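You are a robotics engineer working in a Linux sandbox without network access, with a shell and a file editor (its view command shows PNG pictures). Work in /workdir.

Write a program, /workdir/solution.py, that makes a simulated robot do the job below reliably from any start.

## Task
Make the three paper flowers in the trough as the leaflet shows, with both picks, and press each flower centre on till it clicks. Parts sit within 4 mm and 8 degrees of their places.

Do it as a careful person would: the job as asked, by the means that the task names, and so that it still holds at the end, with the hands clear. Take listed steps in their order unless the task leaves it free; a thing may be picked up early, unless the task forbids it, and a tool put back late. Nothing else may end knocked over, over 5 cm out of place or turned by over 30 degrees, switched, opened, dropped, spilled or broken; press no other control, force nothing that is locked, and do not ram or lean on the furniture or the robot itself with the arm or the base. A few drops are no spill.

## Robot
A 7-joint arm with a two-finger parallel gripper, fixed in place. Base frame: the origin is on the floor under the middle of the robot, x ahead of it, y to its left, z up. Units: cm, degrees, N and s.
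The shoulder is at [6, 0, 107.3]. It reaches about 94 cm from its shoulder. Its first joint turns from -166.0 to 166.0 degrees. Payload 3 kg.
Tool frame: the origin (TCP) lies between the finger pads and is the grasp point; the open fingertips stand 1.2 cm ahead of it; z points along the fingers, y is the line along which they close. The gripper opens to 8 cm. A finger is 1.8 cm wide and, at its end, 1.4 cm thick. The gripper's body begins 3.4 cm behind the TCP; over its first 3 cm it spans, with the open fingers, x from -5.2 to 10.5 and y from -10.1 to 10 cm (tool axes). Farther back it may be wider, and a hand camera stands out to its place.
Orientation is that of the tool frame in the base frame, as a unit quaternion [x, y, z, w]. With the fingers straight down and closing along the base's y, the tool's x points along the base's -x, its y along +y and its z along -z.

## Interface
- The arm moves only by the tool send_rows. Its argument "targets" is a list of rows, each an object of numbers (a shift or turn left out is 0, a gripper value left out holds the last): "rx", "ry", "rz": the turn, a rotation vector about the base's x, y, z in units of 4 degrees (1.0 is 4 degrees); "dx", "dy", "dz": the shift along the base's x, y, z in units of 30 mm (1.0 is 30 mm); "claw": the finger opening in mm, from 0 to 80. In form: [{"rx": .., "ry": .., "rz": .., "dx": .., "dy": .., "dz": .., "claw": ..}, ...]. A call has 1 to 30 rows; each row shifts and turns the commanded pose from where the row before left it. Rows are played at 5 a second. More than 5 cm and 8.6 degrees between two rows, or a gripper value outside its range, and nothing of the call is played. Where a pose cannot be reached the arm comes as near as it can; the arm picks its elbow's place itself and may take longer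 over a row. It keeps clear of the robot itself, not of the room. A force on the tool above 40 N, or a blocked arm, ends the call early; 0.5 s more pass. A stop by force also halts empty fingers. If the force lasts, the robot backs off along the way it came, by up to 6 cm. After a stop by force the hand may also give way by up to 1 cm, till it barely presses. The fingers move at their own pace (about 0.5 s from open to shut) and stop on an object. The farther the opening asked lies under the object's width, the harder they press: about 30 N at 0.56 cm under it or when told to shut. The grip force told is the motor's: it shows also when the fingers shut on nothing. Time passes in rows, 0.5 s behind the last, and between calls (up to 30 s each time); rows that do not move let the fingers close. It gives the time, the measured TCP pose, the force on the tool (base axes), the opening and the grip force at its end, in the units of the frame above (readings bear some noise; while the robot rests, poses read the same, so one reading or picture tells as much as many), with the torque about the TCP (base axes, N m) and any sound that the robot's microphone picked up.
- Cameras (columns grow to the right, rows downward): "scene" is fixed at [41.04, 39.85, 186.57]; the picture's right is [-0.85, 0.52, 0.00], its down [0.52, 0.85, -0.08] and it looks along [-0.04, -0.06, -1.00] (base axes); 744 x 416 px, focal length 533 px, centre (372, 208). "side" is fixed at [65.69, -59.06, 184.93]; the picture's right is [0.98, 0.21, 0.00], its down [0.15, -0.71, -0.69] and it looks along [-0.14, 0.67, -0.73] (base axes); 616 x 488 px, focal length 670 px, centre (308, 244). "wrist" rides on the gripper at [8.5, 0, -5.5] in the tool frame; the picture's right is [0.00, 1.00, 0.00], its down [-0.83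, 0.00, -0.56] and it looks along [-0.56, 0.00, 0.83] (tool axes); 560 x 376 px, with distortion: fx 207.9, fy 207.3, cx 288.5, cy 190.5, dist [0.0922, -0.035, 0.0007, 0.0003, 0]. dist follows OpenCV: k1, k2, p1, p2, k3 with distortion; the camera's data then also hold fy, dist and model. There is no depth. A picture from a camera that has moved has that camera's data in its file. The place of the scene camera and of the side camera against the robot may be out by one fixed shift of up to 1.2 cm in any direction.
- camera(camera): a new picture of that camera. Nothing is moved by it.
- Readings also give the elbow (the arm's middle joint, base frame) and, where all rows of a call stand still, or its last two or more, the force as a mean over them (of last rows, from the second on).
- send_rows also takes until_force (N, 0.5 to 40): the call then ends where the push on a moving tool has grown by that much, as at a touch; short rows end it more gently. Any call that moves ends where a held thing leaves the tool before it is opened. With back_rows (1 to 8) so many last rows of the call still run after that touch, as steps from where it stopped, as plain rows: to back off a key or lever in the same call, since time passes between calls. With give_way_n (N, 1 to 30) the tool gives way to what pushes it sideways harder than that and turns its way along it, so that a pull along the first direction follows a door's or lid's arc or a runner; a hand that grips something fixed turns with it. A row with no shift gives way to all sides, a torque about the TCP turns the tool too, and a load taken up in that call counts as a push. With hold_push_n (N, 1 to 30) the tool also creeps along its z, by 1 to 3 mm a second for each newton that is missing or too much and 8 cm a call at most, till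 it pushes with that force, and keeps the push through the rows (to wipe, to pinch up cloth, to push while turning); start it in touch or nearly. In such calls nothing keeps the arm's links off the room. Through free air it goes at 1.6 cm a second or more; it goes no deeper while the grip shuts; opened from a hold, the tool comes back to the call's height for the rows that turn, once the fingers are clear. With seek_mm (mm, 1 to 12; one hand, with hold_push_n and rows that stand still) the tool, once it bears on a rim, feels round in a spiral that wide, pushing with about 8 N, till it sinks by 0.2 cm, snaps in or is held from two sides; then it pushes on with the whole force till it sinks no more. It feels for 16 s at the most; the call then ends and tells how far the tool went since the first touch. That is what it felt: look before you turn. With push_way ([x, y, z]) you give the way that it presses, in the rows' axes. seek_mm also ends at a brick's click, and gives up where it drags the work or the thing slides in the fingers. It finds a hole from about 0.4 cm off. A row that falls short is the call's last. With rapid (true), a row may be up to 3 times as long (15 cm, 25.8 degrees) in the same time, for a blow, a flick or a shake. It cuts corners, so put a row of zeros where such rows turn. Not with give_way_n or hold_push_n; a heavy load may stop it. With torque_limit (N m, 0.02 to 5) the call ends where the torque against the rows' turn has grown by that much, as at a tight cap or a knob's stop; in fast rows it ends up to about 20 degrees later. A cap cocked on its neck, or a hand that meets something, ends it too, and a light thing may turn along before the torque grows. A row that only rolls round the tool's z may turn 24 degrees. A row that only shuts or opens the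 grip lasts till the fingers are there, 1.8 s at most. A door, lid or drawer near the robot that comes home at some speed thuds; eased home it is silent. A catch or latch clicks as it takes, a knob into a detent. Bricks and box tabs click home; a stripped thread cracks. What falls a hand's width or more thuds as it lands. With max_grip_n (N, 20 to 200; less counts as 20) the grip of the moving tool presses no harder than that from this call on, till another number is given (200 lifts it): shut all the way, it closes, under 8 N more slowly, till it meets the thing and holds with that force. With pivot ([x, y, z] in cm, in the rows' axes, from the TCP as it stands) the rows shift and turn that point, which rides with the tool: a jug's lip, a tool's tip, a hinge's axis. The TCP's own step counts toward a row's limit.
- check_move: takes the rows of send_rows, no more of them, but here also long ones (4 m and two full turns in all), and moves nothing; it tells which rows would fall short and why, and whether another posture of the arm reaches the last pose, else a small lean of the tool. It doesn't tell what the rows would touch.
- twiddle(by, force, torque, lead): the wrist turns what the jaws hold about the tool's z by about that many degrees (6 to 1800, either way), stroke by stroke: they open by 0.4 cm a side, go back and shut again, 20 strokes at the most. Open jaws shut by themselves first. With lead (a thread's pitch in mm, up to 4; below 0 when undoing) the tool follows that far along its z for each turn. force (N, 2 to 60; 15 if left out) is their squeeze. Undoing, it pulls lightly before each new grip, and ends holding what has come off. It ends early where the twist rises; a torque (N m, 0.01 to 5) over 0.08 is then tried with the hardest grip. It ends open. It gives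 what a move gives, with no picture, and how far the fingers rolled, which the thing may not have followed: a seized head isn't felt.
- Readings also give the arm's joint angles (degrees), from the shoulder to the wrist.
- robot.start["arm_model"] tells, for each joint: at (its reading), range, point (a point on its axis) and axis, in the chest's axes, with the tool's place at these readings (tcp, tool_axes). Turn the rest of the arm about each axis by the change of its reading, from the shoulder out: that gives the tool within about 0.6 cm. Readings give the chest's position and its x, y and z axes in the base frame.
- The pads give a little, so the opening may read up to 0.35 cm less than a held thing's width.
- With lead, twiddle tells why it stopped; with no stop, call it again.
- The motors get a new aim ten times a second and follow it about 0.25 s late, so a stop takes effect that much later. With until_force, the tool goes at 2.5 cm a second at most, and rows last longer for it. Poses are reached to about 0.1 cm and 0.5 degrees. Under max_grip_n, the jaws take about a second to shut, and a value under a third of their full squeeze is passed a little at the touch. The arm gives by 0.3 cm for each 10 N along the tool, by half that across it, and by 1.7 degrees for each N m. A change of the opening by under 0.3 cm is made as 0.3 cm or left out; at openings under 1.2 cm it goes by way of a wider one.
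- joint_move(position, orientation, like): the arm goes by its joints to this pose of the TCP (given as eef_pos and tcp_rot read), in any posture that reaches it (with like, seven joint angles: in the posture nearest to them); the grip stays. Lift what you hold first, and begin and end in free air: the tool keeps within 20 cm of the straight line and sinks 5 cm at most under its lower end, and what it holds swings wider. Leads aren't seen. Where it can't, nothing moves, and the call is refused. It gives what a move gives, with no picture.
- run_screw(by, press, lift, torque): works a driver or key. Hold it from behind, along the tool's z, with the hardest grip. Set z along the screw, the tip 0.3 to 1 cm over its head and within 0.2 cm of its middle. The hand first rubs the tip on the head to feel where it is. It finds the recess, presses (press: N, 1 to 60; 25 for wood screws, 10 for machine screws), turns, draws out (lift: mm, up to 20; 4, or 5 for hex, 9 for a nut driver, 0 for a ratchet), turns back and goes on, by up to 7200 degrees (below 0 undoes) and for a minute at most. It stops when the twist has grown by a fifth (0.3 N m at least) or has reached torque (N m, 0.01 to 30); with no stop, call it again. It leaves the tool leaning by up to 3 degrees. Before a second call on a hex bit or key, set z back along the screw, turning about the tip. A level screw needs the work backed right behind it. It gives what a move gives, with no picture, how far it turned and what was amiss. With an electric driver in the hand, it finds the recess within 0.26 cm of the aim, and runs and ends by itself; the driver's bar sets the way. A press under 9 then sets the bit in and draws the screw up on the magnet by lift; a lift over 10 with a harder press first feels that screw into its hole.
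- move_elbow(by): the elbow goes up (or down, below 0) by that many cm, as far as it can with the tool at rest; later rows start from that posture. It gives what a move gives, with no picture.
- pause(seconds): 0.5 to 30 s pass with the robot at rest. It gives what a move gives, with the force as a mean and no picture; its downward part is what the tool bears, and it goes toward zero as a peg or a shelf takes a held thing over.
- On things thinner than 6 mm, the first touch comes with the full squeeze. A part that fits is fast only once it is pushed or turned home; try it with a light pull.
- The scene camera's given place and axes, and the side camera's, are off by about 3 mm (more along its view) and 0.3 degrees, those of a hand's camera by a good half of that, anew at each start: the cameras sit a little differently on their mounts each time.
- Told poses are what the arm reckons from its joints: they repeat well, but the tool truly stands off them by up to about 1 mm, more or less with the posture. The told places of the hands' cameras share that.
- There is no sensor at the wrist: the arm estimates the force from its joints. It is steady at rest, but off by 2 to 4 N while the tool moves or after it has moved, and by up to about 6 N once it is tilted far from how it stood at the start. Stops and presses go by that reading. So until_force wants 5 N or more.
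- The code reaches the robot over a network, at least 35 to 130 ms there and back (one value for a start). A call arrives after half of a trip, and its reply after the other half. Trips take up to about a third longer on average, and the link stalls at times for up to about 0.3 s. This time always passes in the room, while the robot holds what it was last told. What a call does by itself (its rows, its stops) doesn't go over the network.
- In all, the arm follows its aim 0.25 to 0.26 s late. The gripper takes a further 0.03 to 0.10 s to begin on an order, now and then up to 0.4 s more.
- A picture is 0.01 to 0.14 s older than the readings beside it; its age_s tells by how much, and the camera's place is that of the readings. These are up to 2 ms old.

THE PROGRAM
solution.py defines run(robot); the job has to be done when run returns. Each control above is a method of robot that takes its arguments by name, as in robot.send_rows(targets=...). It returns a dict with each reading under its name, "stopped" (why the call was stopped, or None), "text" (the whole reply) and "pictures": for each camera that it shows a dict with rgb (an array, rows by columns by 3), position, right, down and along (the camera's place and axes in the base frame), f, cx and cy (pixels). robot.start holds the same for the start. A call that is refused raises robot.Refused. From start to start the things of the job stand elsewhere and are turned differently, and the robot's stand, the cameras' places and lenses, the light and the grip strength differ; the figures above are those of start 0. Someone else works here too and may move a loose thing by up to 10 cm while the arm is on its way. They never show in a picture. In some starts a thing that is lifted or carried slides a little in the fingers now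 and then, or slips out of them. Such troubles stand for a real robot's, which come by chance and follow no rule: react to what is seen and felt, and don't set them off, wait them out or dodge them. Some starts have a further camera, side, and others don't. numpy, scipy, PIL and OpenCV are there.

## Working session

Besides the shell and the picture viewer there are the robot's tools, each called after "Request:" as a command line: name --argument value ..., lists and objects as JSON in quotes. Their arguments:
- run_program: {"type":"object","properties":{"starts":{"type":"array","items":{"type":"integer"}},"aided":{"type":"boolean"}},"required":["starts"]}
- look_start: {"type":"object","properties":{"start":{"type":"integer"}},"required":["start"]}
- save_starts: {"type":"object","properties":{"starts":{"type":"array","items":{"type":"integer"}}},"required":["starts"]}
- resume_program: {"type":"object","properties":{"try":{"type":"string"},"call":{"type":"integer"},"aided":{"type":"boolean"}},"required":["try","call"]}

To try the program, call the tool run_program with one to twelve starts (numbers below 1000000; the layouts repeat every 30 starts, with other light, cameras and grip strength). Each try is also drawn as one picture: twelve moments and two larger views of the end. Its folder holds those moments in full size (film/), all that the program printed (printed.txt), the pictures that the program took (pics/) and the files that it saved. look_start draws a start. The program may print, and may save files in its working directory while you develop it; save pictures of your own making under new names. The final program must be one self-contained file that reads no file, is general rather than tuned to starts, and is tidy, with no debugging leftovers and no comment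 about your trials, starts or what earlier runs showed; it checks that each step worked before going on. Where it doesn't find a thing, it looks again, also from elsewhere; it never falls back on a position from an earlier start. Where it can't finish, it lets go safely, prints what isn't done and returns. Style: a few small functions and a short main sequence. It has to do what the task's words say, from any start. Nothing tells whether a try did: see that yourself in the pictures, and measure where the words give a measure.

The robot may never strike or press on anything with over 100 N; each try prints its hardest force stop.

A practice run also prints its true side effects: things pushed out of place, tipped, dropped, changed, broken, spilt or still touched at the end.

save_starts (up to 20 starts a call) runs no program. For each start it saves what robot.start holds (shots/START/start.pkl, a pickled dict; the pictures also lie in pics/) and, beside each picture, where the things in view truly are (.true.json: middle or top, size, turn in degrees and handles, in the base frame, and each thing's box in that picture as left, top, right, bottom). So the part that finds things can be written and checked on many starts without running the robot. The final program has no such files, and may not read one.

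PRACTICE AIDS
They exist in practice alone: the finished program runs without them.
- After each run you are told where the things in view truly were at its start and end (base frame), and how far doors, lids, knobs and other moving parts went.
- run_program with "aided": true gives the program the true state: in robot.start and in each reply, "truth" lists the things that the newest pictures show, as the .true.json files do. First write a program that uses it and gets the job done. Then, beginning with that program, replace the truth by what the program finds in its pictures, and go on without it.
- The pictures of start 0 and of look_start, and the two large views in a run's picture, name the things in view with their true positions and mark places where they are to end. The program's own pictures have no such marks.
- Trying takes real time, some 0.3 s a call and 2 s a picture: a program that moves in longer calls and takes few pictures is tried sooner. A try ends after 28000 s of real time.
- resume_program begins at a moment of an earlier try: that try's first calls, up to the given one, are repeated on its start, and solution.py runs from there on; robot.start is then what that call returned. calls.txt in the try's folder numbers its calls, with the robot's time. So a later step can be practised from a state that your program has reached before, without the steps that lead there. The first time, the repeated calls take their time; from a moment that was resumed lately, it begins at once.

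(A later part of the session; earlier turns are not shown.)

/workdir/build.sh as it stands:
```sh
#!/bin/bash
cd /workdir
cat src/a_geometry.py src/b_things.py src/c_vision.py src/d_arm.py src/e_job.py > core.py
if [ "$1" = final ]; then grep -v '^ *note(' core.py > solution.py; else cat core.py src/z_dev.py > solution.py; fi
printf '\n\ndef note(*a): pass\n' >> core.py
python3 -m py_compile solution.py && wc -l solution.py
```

Request:
run_program --starts '[77,78,70,72,16,22,24,11,21,7,8,26]' --aided true

```text
start 77: the program ran to its end; ended at 10 s after 8 calls; force stops 0; side effects: none; picture: runs/037_start77/film.png
truly, at the start (base frame, cm): flower trough middle [49.1, 50.6, 77.4], turned -126.0 degrees; short stem middle [77.0, 32.3, 79.9], turned -42.0 degrees; leaf pair middle [28.9, 53.3, 76.7], turned -58.0 degrees; large petal ring middle [36.1, 71.3, 76.9], turned -48.0 degrees; small petal ring middle [35.2, 59.0, 76.8], turned -48.0 degrees; long stem middle [81.9, 27.9, 81.4], turned -42.0 degrees; leaf pair middle [23.2, 59.5, 76.7], turned -43.0 degrees; large petal ring middle [30.4, 77.6, 76.9], turned -48.0 degrees; small petal ring middle [29.5, 65.3, 76.8], turned -48.0 degrees; medium stem middle [72.1, 36.6, 80.6], turned -42.0 degrees; leaf pair middle [17.5, 65.8, 76.7], turned -28.0 degrees; large petal ring middle [41.9, 65.0, 76.9], turned -48.0 degrees; small petal ring middle [23.8, 71.5, 76.8], turned -48.0 degrees; heart pick middle [73.6, 23.2, 78.3], turned -42.0 degrees; butterfly pick middle [68.0, 28.2, 78.3], turned -42.0 degrees; flower centre middle [61.1, 20.5, 76.3], turned -137.0 degrees
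truly, at the end (base frame, cm): flower trough middle [49.1, 50.6, 77.4], turned -126.0 degrees; short stem middle [77.0, 32.3, 79.9], turned -42.0 degrees; leaf pair middle [28.9, 53.3, 76.7], turned -58.0 degrees; large petal ring middle [36.1, 71.3, 76.9], turned -48.0 degrees; small petal ring middle [35.2, 59.0, 76.8], turned -48.0 degrees; long stem middle [81.9, 27.9, 81.4], turned -42.0 degrees; leaf pair middle [23.2, 59.5, 76.7], turned -43.0 degrees; large petal ring middle [30.4, 77.6, 76.9], turned -48.0 degrees; small petal ring middle [29.5, 65.3, 76.8], turned -48.0 degrees; medium stem middle [72.1, 36.6, 80.6], turned -42.0 degrees; leaf pair middle [17.5, 65.8, 76.7], turned -28.0 degrees; large petal ring middle [41.9, 65.0, 76.9], turned -48.0 degrees; small petal ring middle [23.8, 71.5, 76.8], turned -48.0 degrees; heart pick middle [73.6, 23.2, 78.3], turned -42.0 degrees; butterfly pick middle [68.0, 28.2, 78.3], turned -42.0 degrees; flower centre middle [61.1, 20.5, 76.3], turned -137.0 degrees
[66.61 58.65 75.01] yaw -47.1 tilt 59.3
calls 8 pics 4 cpu 2 done 0

start 78: the program ran to its end; ended at 10 s after 8 calls; force stops 0; side effects: none; picture: runs/037_start78/film.png
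truly, at the start (base frame, cm): flower trough middle [46.8, 42.1, 77.4], turned -124.0 degrees; short stem middle [78.0, 30.3, 79.9], turned -43.0 degrees; leaf pair middle [26.8, 59.4, 76.7], turned -55.0 degrees; large petal ring middle [33.1, 77.8, 76.9], turned -45.0 degrees; small petal ring middle [32.8, 65.4, 76.8], turned -45.0 degrees; long stem middle [82.7, 25.9, 81.4], turned -43.0 degrees; leaf pair middle [20.8, 65.4, 76.7], turned -40.0 degrees; large petal ring middle [27.1, 83.8, 76.9], turned -45.0 degrees; small petal ring middle [26.8, 71.4, 76.8], turned -45.0 degrees; medium stem middle [73.2, 34.8, 80.6], turned -43.0 degrees; leaf pair middle [14.8, 71.4, 76.7], turned -25.0 degrees; large petal ring middle [39.2, 71.7, 76.9], turned -45.0 degrees; small petal ring middle [20.8, 77.4, 76.8], turned -45.0 degrees; heart pick middle [74.3, 21.4, 78.3], turned -43.0 degrees; butterfly pick middle [68.9, 26.5, 78.3], turned -43.0 degrees; flower centre middle [63.9, 11.9, 76.3], turned 104.0 degrees
truly, at the end (base frame, cm): flower trough middle [46.8, 42.1, 77.4], turned -124.0 degrees; short stem middle [78.0, 30.3, 79.9], turned -43.0 degrees; leaf pair middle [26.8, 59.4, 76.7], turned -55.0 degrees; large petal ring middle [33.1, 77.8, 76.9], turned -45.0 degrees; small petal ring middle [32.8, 65.4, 76.8], turned -45.0 degrees; long stem middle [82.7, 25.9, 81.4], turned -43.0 degrees; leaf pair middle [20.8, 65.4, 76.7], turned -40.0 degrees; large petal ring middle [27.1, 83.8, 76.9], turned -45.0 degrees; small petal ring middle [26.8, 71.4, 76.8], turned -45.0 degrees; medium stem middle [73.2, 34.8, 80.6], turned -43.0 degrees; leaf pair middle [14.8, 71.4, 76.7], turned -25.0 degrees; large petal ring middle [39.2, 71.7, 76.9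], turned -45.0 degrees; small petal ring middle [20.8, 77.4, 76.8], turned -45.0 degrees; heart pick middle [74.3, 21.4, 78.3], turned -43.0 degrees; butterfly pick middle [68.9, 26.5, 78.3], turned -43.0 degrees; flower centre middle [63.9, 11.9, 76.3], turned 104.0 degrees
[65.82 59.58 75.02] yaw -54.7 tilt 59.3
calls 8 pics 4 cpu 2 done 0

start 70: the program ran to its end; ended at 11 s after 8 calls; force stops 0; side effects: none; picture: runs/037_start70/film.png
truly, at the start (base frame, cm): flower trough middle [56.4, 33.7, 77.4], turned 180.0 degrees; short stem middle [83.3, 24.7, 79.9], turned -38.0 degrees; leaf pair middle [35.8, 48.3, 76.7], turned -47.0 degrees; large petal ring middle [39.5, 67.4, 76.9], turned -37.0 degrees; small petal ring middle [40.9, 55.1, 76.8], turned -37.0 degrees; long stem middle [88.5, 20.8, 81.4], turned -38.0 degrees; leaf pair middle [29.0, 53.4, 76.7], turned -32.0 degrees; large petal ring middle [32.7, 72.5, 76.9], turned -37.0 degrees; small petal ring middle [34.1, 60.2, 76.8], turned -37.0 degrees; medium stem middle [78.2, 28.7, 80.6], turned -38.0 degrees; leaf pair middle [22.2, 58.5, 76.7], turned -17.0 degrees; large petal ring middle [46.4, 62.2, 76.9], turned -37.0 degrees; small petal ring middle [27.4, 65.2, 76.8], turned -37.0 degrees; heart pick middle [80.6, 15.5, 78.3], turned -38.0 degrees; butterfly pick middle [74.7, 20.1, 78.3], turned -38.0 degrees; flower centre middle [75.6, 14.6, 76.3], turned -79.0 degrees
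truly, at the end (base frame, cm): flower trough middle [56.4, 33.7, 77.4], turned 180.0 degrees; short stem middle [83.3, 24.7, 79.9], turned -38.0 degrees; leaf pair middle [35.8, 48.3, 76.7], turned -47.0 degrees; large petal ring middle [39.5, 67.4, 76.9], turned -37.0 degrees; small petal ring middle [40.9, 55.1, 76.8], turned -37.0 degrees; long stem middle [88.5, 20.8, 81.4], turned -38.0 degrees; leaf pair middle [29.0, 53.4, 76.7], turned -32.0 degrees; large petal ring middle [32.7, 72.5, 76.9], turned -37.0 degrees; small petal ring middle [34.1, 60.2, 76.8], turned -37.0 degrees; medium stem middle [78.2, 28.7, 80.6], turned -38.0 degrees; leaf pair middle [22.2, 58.5, 76.7], turned -17.0 degrees; large petal ring middle [46.4, 62.2, 76.9], turned -37.0 degrees; small petal ring middle [27.4, 65.2, 76.8], turned -37.0 degrees; heart pick middle [80.6, 15.5, 78.3], turned -38.0 degrees; butterfly pick middle [74.7, 20.1, 78.3], turned -38.0 degrees; flower centre middle [75.6, 14.6, 76.3], turned -79.0 degrees
[73.84 50.63 75.01] yaw -41.3 tilt 59.3
calls 8 pics 4 cpu 2 done 0

start 72: the program ran to its end; ended at 10 s after 8 calls; force stops 0; side effects: none; picture: runs/037_start72/film.png
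truly, at the start (base frame, cm): flower trough middle [43.8, 37.0, 77.4], turned 129.0 degrees; short stem middle [72.9, 25.1, 79.9], turned -46.0 degrees; leaf pair middle [24.3, 52.0, 76.7], turned -57.0 degrees; large petal ring middle [31.4, 70.1, 76.9], turned -47.0 degrees; small petal ring middle [30.6, 57.7, 76.8], turned -47.0 degrees; long stem middle [77.4, 20.5, 81.4], turned -46.0 degrees; leaf pair middle [18.6, 58.2, 76.7], turned -42.0 degrees; large petal ring middle [25.7, 76.3, 76.9], turned -47.0 degrees; small petal ring middle [24.8, 64.0, 76.8], turned -47.0 degrees; medium stem middle [68.3, 29.7, 80.6], turned -46.0 degrees; leaf pair middle [12.8, 64.5, 76.7], turned -27.0 degrees; large petal ring middle [37.3, 63.8, 76.9], turned -47.0 degrees; small petal ring middle [19.1, 70.2, 76.8], turned -47.0 degrees; heart pick middle [68.9, 16.3, 78.3], turned -46.0 degrees; butterfly pick middle [63.6, 21.7, 78.3], turned -46.0 degrees; flower centre middle [72.4, 11.7, 76.3], turned -135.0 degrees
truly, at the end (base frame, cm): flower trough middle [43.8, 37.0, 77.4], turned 129.0 degrees; short stem middle [72.9, 25.1, 79.9], turned -46.0 degrees; leaf pair middle [24.3, 52.0, 76.7], turned -57.0 degrees; large petal ring middle [31.4, 70.1, 76.9], turned -47.0 degrees; small petal ring middle [30.6, 57.7, 76.8], turned -47.0 degrees; long stem middle [77.4, 20.5, 81.4], turned -46.0 degrees; leaf pair middle [18.6, 58.2, 76.7], turned -42.0 degrees; large petal ring middle [25.7, 76.3, 76.9], turned -47.0 degrees; small petal ring middle [24.8, 64.0, 76.8], turned -47.0 degrees; medium stem middle [68.3, 29.7, 80.6], turned -46.0 degrees; leaf pair middle [12.8, 64.5, 76.7], turned -27.0 degrees; large petal ring middle [37.3, 63.8, 76.9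], turned -47.0 degrees; small petal ring middle [19.1, 70.2, 76.8], turned -47.0 degrees; heart pick middle [68.9, 16.3, 78.3], turned -46.0 degrees; butterfly pick middle [63.6, 21.7, 78.3], turned -46.0 degrees; flower centre middle [72.4, 11.7, 76.3], turned -135.0 degrees
[62.21 49.03 75.02] yaw -46.1 tilt 59.3
calls 8 pics 4 cpu 2 done 0

start 16: the program ran to its end; ended at 10 s after 8 calls; force stops 0; side effects: none; picture: runs/037_start16/film.png
truly, at the start (base frame, cm): flower trough middle [38.4, 32.1, 77.4], turned -50.0 degrees; short stem middle [69.7, 21.6, 79.9], turned -42.0 degrees; leaf pair middle [20.4, 47.3, 76.7], turned -58.0 degrees; large petal ring middle [27.7, 65.3, 76.9], turned -48.0 degrees; small petal ring middle [26.7, 53.0, 76.8], turned -48.0 degrees; long stem middle [74.6, 17.2, 81.4], turned -42.0 degrees; leaf pair middle [14.7, 53.6, 76.7], turned -43.0 degrees; large petal ring middle [22.0, 71.6, 76.9], turned -48.0 degrees; small petal ring middle [21.0, 59.3, 76.8], turned -48.0 degrees; medium stem middle [64.9, 25.9, 80.6], turned -42.0 degrees; leaf pair middle [9.0, 59.9, 76.7], turned -28.0 degrees; large petal ring middle [33.5, 59.0, 76.9], turned -48.0 degrees; small petal ring middle [15.4, 65.5, 76.8], turned -48.0 degrees; heart pick middle [66.3, 12.5, 78.3], turned -42.0 degrees; butterfly pick middle [60.7, 17.6, 78.3], turned -42.0 degrees; flower centre middle [75.3, 20.2, 76.3], turned 112.0 degrees
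truly, at the end (base frame, cm): flower trough middle [38.4, 32.1, 77.4], turned -50.0 degrees; short stem middle [69.7, 21.6, 79.9], turned -42.0 degrees; leaf pair middle [20.4, 47.3, 76.7], turned -58.0 degrees; large petal ring middle [27.7, 65.3, 76.9], turned -48.0 degrees; small petal ring middle [26.7, 53.0, 76.8], turned -48.0 degrees; long stem middle [74.6, 17.2, 81.4], turned -42.0 degrees; leaf pair middle [14.7, 53.6, 76.7], turned -43.0 degrees; large petal ring middle [22.0, 71.6, 76.9], turned -48.0 degrees; small petal ring middle [21.0, 59.3, 76.8], turned -48.0 degrees; medium stem middle [64.9, 25.9, 80.6], turned -42.0 degrees; leaf pair middle [9.0, 59.9, 76.7], turned -28.0 degrees; large petal ring middle [33.5, 59.0, 76.9], turned -48.0 degrees; small petal ring middle [15.4, 65.5, 76.8], turned -48.0 degrees; heart pick middle [66.3, 12.5, 78.3], turned -42.0 degrees; butterfly pick middle [60.7, 17.6, 78.3], turned -42.0 degrees; flower centre middle [75.3, 20.2, 76.3], turned 112.0 degrees
[59.95 52.53 75.01] yaw -49.2 tilt 59.3
calls 8 pics 4 cpu 3 done 0

start 22: the program ran to its end; ended at 9 s after 8 calls; force stops 0; side effects: none; picture: runs/037_start22/film.png
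truly, at the start (base frame, cm): flower trough middle [47.6, 36.0, 77.4], turned 57.0 degrees; short stem middle [67.0, 26.5, 79.9], turned -42.0 degrees; leaf pair middle [18.9, 49.5, 76.7], turned -57.0 degrees; large petal ring middle [25.9, 67.7, 76.9], turned -47.0 degrees; small petal ring middle [25.1, 55.3, 76.8], turned -47.0 degrees; long stem middle [71.8, 22.2, 81.4], turned -42.0 degrees; leaf pair middle [13.1, 55.7, 76.7], turned -42.0 degrees; large petal ring middle [20.1, 73.9, 76.9], turned -47.0 degrees; small petal ring middle [19.3, 61.5, 76.8], turned -47.0 degrees; medium stem middle [62.1, 30.8, 80.6], turned -42.0 degrees; leaf pair middle [7.3, 61.9, 76.7], turned -27.0 degrees; large petal ring middle [31.7, 61.4, 76.9], turned -47.0 degrees; small petal ring middle [13.5, 67.7, 76.8], turned -47.0 degrees; heart pick middle [63.5, 17.5, 78.3], turned -42.0 degrees; butterfly pick middle [58.0, 22.5, 78.3], turned -42.0 degrees; flower centre middle [67.2, 12.2, 76.3], turned -132.0 degrees
truly, at the end (base frame, cm): flower trough middle [47.6, 36.0, 77.4], turned 57.0 degrees; short stem middle [67.0, 26.5, 79.9], turned -42.0 degrees; leaf pair middle [18.9, 49.5, 76.7], turned -57.0 degrees; large petal ring middle [25.9, 67.7, 76.9], turned -47.0 degrees; small petal ring middle [25.1, 55.3, 76.8], turned -47.0 degrees; long stem middle [71.8, 22.2, 81.4], turned -42.0 degrees; leaf pair middle [13.1, 55.7, 76.7], turned -42.0 degrees; large petal ring middle [20.1, 73.9, 76.9], turned -47.0 degrees; small petal ring middle [19.3, 61.5, 76.8], turned -47.0 degrees; medium stem middle [62.1, 30.8, 80.6], turned -42.0 degrees; leaf pair middle [7.3, 61.9, 76.7], turned -27.0 degrees; large petal ring middle [31.7, 61.4, 76.9],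 turned -47.0 degrees; small petal ring middle [13.5, 67.7, 76.8], turned -47.0 degrees; heart pick middle [63.5, 17.5, 78.3], turned -42.0 degrees; butterfly pick middle [58.0, 22.5, 78.3], turned -42.0 degrees; flower centre middle [67.2, 12.2, 76.3], turned -132.0 degrees
[50.46 56.12 75.01] yaw -45.4 tilt 59.3
calls 8 pics 4 cpu 3 done 0

start 24: the program ran to its end; ended at 9 s after 8 calls; force stops 0; side effects: none; picture: runs/037_start24/film.png
truly, at the start (base frame, cm): flower trough middle [60.8, 48.8, 77.4], turned -74.0 degrees; short stem middle [83.5, 31.4, 79.9], turned -42.0 degrees; leaf pair middle [37.6, 53.0, 76.7], turned -50.0 degrees; large petal ring middle [42.4, 71.9, 76.9], turned -40.0 degrees; small petal ring middle [43.1, 59.5, 76.8], turned -40.0 degrees; long stem middle [88.3, 27.0, 81.4], turned -42.0 degrees; leaf pair middle [31.1, 58.5, 76.7], turned -35.0 degrees; large petal ring middle [35.9, 77.4, 76.9], turned -40.0 degrees; small petal ring middle [36.6, 65.0, 76.8], turned -40.0 degrees; medium stem middle [78.7, 35.8, 80.6], turned -42.0 degrees; leaf pair middle [24.6, 64.0, 76.7], turned -20.0 degrees; large petal ring middle [49.0, 66.3, 76.9], turned -40.0 degrees; small petal ring middle [30.2, 70.5, 76.8], turned -40.0 degrees; heart pick middle [80.0, 22.4, 78.3], turned -42.0 degrees; butterfly pick middle [74.5, 27.4, 78.3], turned -42.0 degrees; flower centre middle [65.7, 17.2, 76.3], turned -179.0 degrees
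truly, at the end (base frame, cm): flower trough middle [60.8, 48.8, 77.4], turned -74.0 degrees; short stem middle [83.5, 31.4, 79.9], turned -42.0 degrees; leaf pair middle [37.6, 53.0, 76.7], turned -50.0 degrees; large petal ring middle [42.4, 71.9, 76.9], turned -40.0 degrees; small petal ring middle [43.1, 59.5, 76.8], turned -40.0 degrees; long stem middle [88.3, 27.0, 81.4], turned -42.0 degrees; leaf pair middle [31.1, 58.5, 76.7], turned -35.0 degrees; large petal ring middle [35.9, 77.4, 76.9], turned -40.0 degrees; small petal ring middle [36.6, 65.0, 76.8], turned -40.0 degrees; medium stem middle [78.7, 35.8, 80.6], turned -42.0 degrees; leaf pair middle [24.6, 64.0, 76.7], turned -20.0 degrees; large petal ring middle [49.0, 66.3, 76.9], turned -40.0 degrees; small petal ring middle [30.2, 70.5, 76.8], turned -40.0 degrees; heart pick middle [80.0, 22.4, 78.3], turned -42.0 degrees; butterfly pick middle [74.5, 27.4, 78.3], turned -42.0 degrees; flower centre middle [65.7, 17.2, 76.3], turned -179.0 degrees
[74.12 57.33 75.01] yaw -41.7 tilt 59.3
calls 8 pics 4 cpu 2 done 0

start 11: the program ran to its end; ended at 8 s after 8 calls; force stops 0; side effects: none; picture: runs/037_start11/film.png
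truly, at the start (base frame, cm): flower trough middle [62.1, -2.7, 77.4], turned 137.0 degrees; short stem middle [70.6, -33.5, 79.9], turned -90.0 degrees; leaf pair middle [53.6, 17.1, 76.7], turned -101.0 degrees; large petal ring middle [71.3, 25.2, 76.9], turned -91.0 degrees; small petal ring middle [62.1, 16.9, 76.8], turned -91.0 degrees; long stem middle [70.6, -40.0, 81.4], turned -90.0 degrees; leaf pair middle [53.8, 25.6, 76.7], turned -86.0 degrees; large petal ring middle [71.4, 33.7, 76.9], turned -91.0 degrees; small petal ring middle [62.3, 25.4, 76.8], turned -91.0 degrees; medium stem middle [70.6, -27.0, 80.6], turned -90.0 degrees; leaf pair middle [54.0, 34.1, 76.7], turned -71.0 degrees; large petal ring middle [71.1, 16.7, 76.9], turned -91.0 degrees; small petal ring middle [62.5, 33.8, 76.8], turned -91.0 degrees; heart pick middle [61.6, -37.0, 78.3], turned -90.0 degrees; butterfly pick middle [61.6, -29.5, 78.3], turned -90.0 degrees; flower centre middle [59.2, -41.6, 76.3], turned 111.0 degrees
truly, at the end (base frame, cm): flower trough middle [62.1, -2.7, 77.4], turned 137.0 degrees; short stem middle [70.6, -33.5, 79.9], turned -90.0 degrees; leaf pair middle [53.6, 17.1, 76.7], turned -101.0 degrees; large petal ring middle [71.3, 25.2, 76.9], turned -91.0 degrees; small petal ring middle [62.1, 16.9, 76.8], turned -91.0 degrees; long stem middle [70.6, -40.0, 81.4], turned -90.0 degrees; leaf pair middle [53.8, 25.6, 76.7], turned -86.0 degrees; large petal ring middle [71.4, 33.7, 76.9], turned -91.0 degrees; small petal ring middle [62.3, 25.4, 76.8], turned -91.0 degrees; medium stem middle [70.6, -27.0, 80.6], turned -90.0 degrees; leaf pair middle [54.0, 34.1, 76.7], turned -71.0 degrees; large petal ring middle [71.1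, 16.7, 76.9], turned -91.0 degrees; small petal ring middle [62.5, 33.8, 76.8], turned -91.0 degrees; heart pick middle [61.6, -37.0, 78.3], turned -90.0 degrees; butterfly pick middle [61.6, -29.5, 78.3], turned -90.0 degrees; flower centre middle [59.2, -41.6, 76.3], turned 111.0 degrees
[80.98  0.45 75.01] yaw -94.3 tilt 59.3
calls 8 pics 4 cpu 2 done 0

start 21: the program ran to its end; ended at 9 s after 8 calls; force stops 0; side effects: none; picture: runs/037_start21/film.png
truly, at the start (base frame, cm): flower trough middle [49.0, 37.5, 77.4], turned -126.0 degrees; short stem middle [76.2, 16.6, 79.9], turned -44.0 degrees; leaf pair middle [30.1, 40.6, 76.7], turned -55.0 degrees; large petal ring middle [36.6, 58.9, 76.9], turned -45.0 degrees; small petal ring middle [36.2, 46.6, 76.8], turned -45.0 degrees; long stem middle [80.8, 12.0, 81.4], turned -44.0 degrees; leaf pair middle [24.1, 46.6, 76.7], turned -40.0 degrees; large petal ring middle [30.6, 65.0, 76.9], turned -45.0 degrees; small petal ring middle [30.2, 52.6, 76.8], turned -45.0 degrees; medium stem middle [71.5, 21.1, 80.6], turned -44.0 degrees; leaf pair middle [18.1, 52.6, 76.7], turned -25.0 degrees; large petal ring middle [42.6, 52.8, 76.9], turned -45.0 degrees; small petal ring middle [24.2, 58.6, 76.8], turned -45.0 degrees; heart pick middle [72.4, 7.7, 78.3], turned -44.0 degrees; butterfly pick middle [67.0, 13.0, 78.3], turned -44.0 degrees; flower centre middle [81.9, 27.8, 75.8], turned 164.0 degrees
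truly, at the end (base frame, cm): flower trough middle [49.0, 37.5, 77.4], turned -126.0 degrees; short stem middle [76.2, 16.6, 79.9], turned -44.0 degrees; leaf pair middle [30.1, 40.6, 76.7], turned -55.0 degrees; large petal ring middle [36.6, 58.9, 76.9], turned -45.0 degrees; small petal ring middle [36.2, 46.6, 76.8], turned -45.0 degrees; long stem middle [80.8, 12.0, 81.4], turned -44.0 degrees; leaf pair middle [24.1, 46.6, 76.7], turned -40.0 degrees; large petal ring middle [30.6, 65.0, 76.9], turned -45.0 degrees; small petal ring middle [30.2, 52.6, 76.8], turned -45.0 degrees; medium stem middle [71.5, 21.1, 80.6], turned -44.0 degrees; leaf pair middle [18.1, 52.6, 76.7], turned -25.0 degrees; large petal ring middle [42.6, 52.8, 76.9], turned -45.0 degrees; small petal ring middle [24.2, 58.6, 76.8], turned -45.0 degrees; heart pick middle [72.4, 7.7, 78.3], turned -44.0 degrees; butterfly pick middle [67.0, 13.0, 78.3], turned -44.0 degrees; flower centre middle [81.9, 27.8, 75.8], turned 164.0 degrees
[65.58 43.15 75.01] yaw -49.3 tilt 59.3
calls 8 pics 4 cpu 2 done 0

start 7: the program ran to its end; ended at 10 s after 8 calls; force stops 0; side effects: none; picture: runs/037_start7/film.png
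truly, at the start (base frame, cm): flower trough middle [45.6, 47.0, 77.4], turned -130.0 degrees; short stem middle [68.5, 31.0, 79.9], turned -34.0 degrees; leaf pair middle [21.3, 56.7, 76.7], turned -55.0 degrees; large petal ring middle [27.7, 75.1, 76.9], turned -45.0 degrees; small petal ring middle [27.3, 62.8, 76.8], turned -45.0 degrees; long stem middle [73.9, 27.3, 81.4], turned -34.0 degrees; leaf pair middle [15.3, 62.7, 76.7], turned -40.0 degrees; large petal ring middle [21.6, 81.1, 76.9], turned -45.0 degrees; small petal ring middle [21.3, 68.8, 76.8], turned -45.0 degrees; medium stem middle [63.1, 34.6, 80.6], turned -34.0 degrees; leaf pair middle [9.3, 68.8, 76.7], turned -25.0 degrees; large petal ring middle [33.7, 69.1, 76.9], turned -45.0 degrees; small petal ring middle [15.3, 74.7, 76.8], turned -45.0 degrees; heart pick middle [66.4, 21.5, 78.3], turned -34.0 degrees; butterfly pick middle [60.1, 25.7, 78.3], turned -34.0 degrees; flower centre middle [71.4, 15.2, 76.3], turned -67.0 degrees
truly, at the end (base frame, cm): flower trough middle [45.6, 47.0, 77.4], turned -130.0 degrees; short stem middle [68.5, 31.0, 79.9], turned -34.0 degrees; leaf pair middle [21.3, 56.7, 76.7], turned -55.0 degrees; large petal ring middle [27.7, 75.1, 76.9], turned -45.0 degrees; small petal ring middle [27.3, 62.8, 76.8], turned -45.0 degrees; long stem middle [73.9, 27.3, 81.4], turned -34.0 degrees; leaf pair middle [15.3, 62.7, 76.7], turned -40.0 degrees; large petal ring middle [21.6, 81.1, 76.9], turned -45.0 degrees; small petal ring middle [21.3, 68.8, 76.8], turned -45.0 degrees; medium stem middle [63.1, 34.6, 80.6], turned -34.0 degrees; leaf pair middle [9.3, 68.8, 76.7], turned -25.0 degrees; large petal ring middle [33.7, 69.1, 76.9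], turned -45.0 degrees; small petal ring middle [15.3, 74.7, 76.8], turned -45.0 degrees; heart pick middle [66.4, 21.5, 78.3], turned -34.0 degrees; butterfly pick middle [60.1, 25.7, 78.3], turned -34.0 degrees; flower centre middle [71.4, 15.2, 76.3], turned -67.0 degrees
[57.31 57.18 75.01] yaw -45.1 tilt 59.3
calls 8 pics 4 cpu 2 done 0

start 8: the program ran to its end; ended at 10 s after 8 calls; force stops 0; side effects: none; picture: runs/037_start8/film.png
truly, at the start (base frame, cm): flower trough middle [46.5, 32.7, 77.4], turned -154.0 degrees; short stem middle [69.2, 23.0, 79.9], turned -44.0 degrees; leaf pair middle [23.4, 43.3, 76.7], turned -61.0 degrees; large petal ring middle [31.5, 61.0, 76.9], turned -51.0 degrees; small petal ring middle [30.0, 48.7, 76.8], turned -51.0 degrees; long stem middle [73.9, 18.5, 81.4], turned -44.0 degrees; leaf pair middle [18.0, 49.8, 76.7], turned -46.0 degrees; large petal ring middle [26.1, 67.5, 76.9], turned -51.0 degrees; small petal ring middle [24.6, 55.2, 76.8], turned -51.0 degrees; medium stem middle [64.6, 27.6, 80.6], turned -44.0 degrees; leaf pair middle [12.6, 56.4, 76.7], turned -31.0 degrees; large petal ring middle [37.0, 54.3, 76.9], turned -51.0 degrees; small petal ring middle [19.2, 61.8, 76.8], turned -51.0 degrees; heart pick middle [65.5, 14.1, 78.3], turned -44.0 degrees; butterfly pick middle [60.1, 19.3, 78.3], turned -44.0 degrees; flower centre middle [75.6, 22.7, 76.3], turned -177.0 degrees
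truly, at the end (base frame, cm): flower trough middle [46.5, 32.7, 77.4], turned -154.0 degrees; short stem middle [69.2, 23.0, 79.9], turned -44.0 degrees; leaf pair middle [23.4, 43.3, 76.7], turned -61.0 degrees; large petal ring middle [31.5, 61.0, 76.9], turned -51.0 degrees; small petal ring middle [30.0, 48.7, 76.8], turned -51.0 degrees; long stem middle [73.9, 18.5, 81.4], turned -44.0 degrees; leaf pair middle [18.0, 49.8, 76.7], turned -46.0 degrees; large petal ring middle [26.1, 67.5, 76.9], turned -51.0 degrees; small petal ring middle [24.6, 55.2, 76.8], turned -51.0 degrees; medium stem middle [64.6, 27.6, 80.6], turned -44.0 degrees; leaf pair middle [12.6, 56.4, 76.7], turned -31.0 degrees; large petal ring middle [37.0, 54.3, 76.9], turned -51.0 degrees; small petal ring middle [19.2, 61.8, 76.8], turned -51.0 degrees; heart pick middle [65.5, 14.1, 78.3], turned -44.0 degrees; butterfly pick middle [60.1, 19.3, 78.3], turned -44.0 degrees; flower centre middle [75.6, 22.7, 76.3], turned -177.0 degrees
[58.13 49.28 75.01] yaw -44.7 tilt 59.3
calls 8 pics 4 cpu 2 done 0

start 26: the program ran to its end; ended at 9 s after 8 calls; force stops 0; side effects: none; picture: runs/037_start26/film.png
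truly, at the start (base frame, cm): flower trough middle [59.1, 41.0, 77.4], turned -151.0 degrees; short stem middle [81.3, 27.7, 79.9], turned -47.0 degrees; leaf pair middle [33.3, 47.1, 76.7], turned -58.0 degrees; large petal ring middle [40.6, 65.1, 76.9], turned -48.0 degrees; small petal ring middle [39.6, 52.8, 76.8], turned -48.0 degrees; long stem middle [85.7, 22.9, 81.4], turned -47.0 degrees; leaf pair middle [27.6, 53.4, 76.7], turned -43.0 degrees; large petal ring middle [35.0, 71.4, 76.9], turned -48.0 degrees; small petal ring middle [33.9, 59.1, 76.8], turned -48.0 degrees; medium stem middle [76.9, 32.5, 80.6], turned -47.0 degrees; leaf pair middle [21.9, 59.8, 76.7], turned -28.0 degrees; large petal ring middle [46.4, 58.7, 76.9], turned -48.0 degrees; small petal ring middle [28.3, 65.4, 76.8], turned -48.0 degrees; heart pick middle [77.1, 19.0, 78.3], turned -47.0 degrees; butterfly pick middle [72.0, 24.5, 78.3], turned -47.0 degrees; flower centre middle [76.6, 10.6, 76.3], turned -112.0 degrees
truly, at the end (base frame, cm): flower trough middle [59.1, 41.0, 77.4], turned -151.0 degrees; short stem middle [81.3, 27.7, 79.9], turned -47.0 degrees; leaf pair middle [33.3, 47.1, 76.7], turned -58.0 degrees; large petal ring middle [40.6, 65.1, 76.9], turned -48.0 degrees; small petal ring middle [39.6, 52.8, 76.8], turned -48.0 degrees; long stem middle [85.7, 22.9, 81.4], turned -47.0 degrees; leaf pair middle [27.6, 53.4, 76.7], turned -43.0 degrees; large petal ring middle [35.0, 71.4, 76.9], turned -48.0 degrees; small petal ring middle [33.9, 59.1, 76.8], turned -48.0 degrees; medium stem middle [76.9, 32.5, 80.6], turned -47.0 degrees; leaf pair middle [21.9, 59.8, 76.7], turned -28.0 degrees; large petal ring middle [46.4, 58.7, 76.9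], turned -48.0 degrees; small petal ring middle [28.3, 65.4, 76.8], turned -48.0 degrees; heart pick middle [77.1, 19.0, 78.3], turned -47.0 degrees; butterfly pick middle [72.0, 24.5, 78.3], turned -47.0 degrees; flower centre middle [76.6, 10.6, 76.3], turned -112.0 degrees
[68.96 52.28 75.01] yaw -47.2 tilt 59.3
calls 8 pics 4 cpu 2 done 0
```

```bash
cd /workdir; grep -h " leaflet " runs/037*/log.txt | cut -c1-20 | tr '\n' ' '; ./build.sh
```

```text
 p3 leaflet 0.80 [80  p3 leaflet 0.87 [59  p3 leaflet 0.85 [65  p3 leaflet 0.89 [50  p3 leaflet 0.89 [74  p3 leaflet 0.89 [68  p3 leaflet 0.89 [57  p3 leaflet 0.88 [73  p3 leaflet 0.88 [62  p3 leaflet 0.91 [66  p3 leaflet 0.87 [65  p3 leaflet 0.79 [58 1285 solution.py
```

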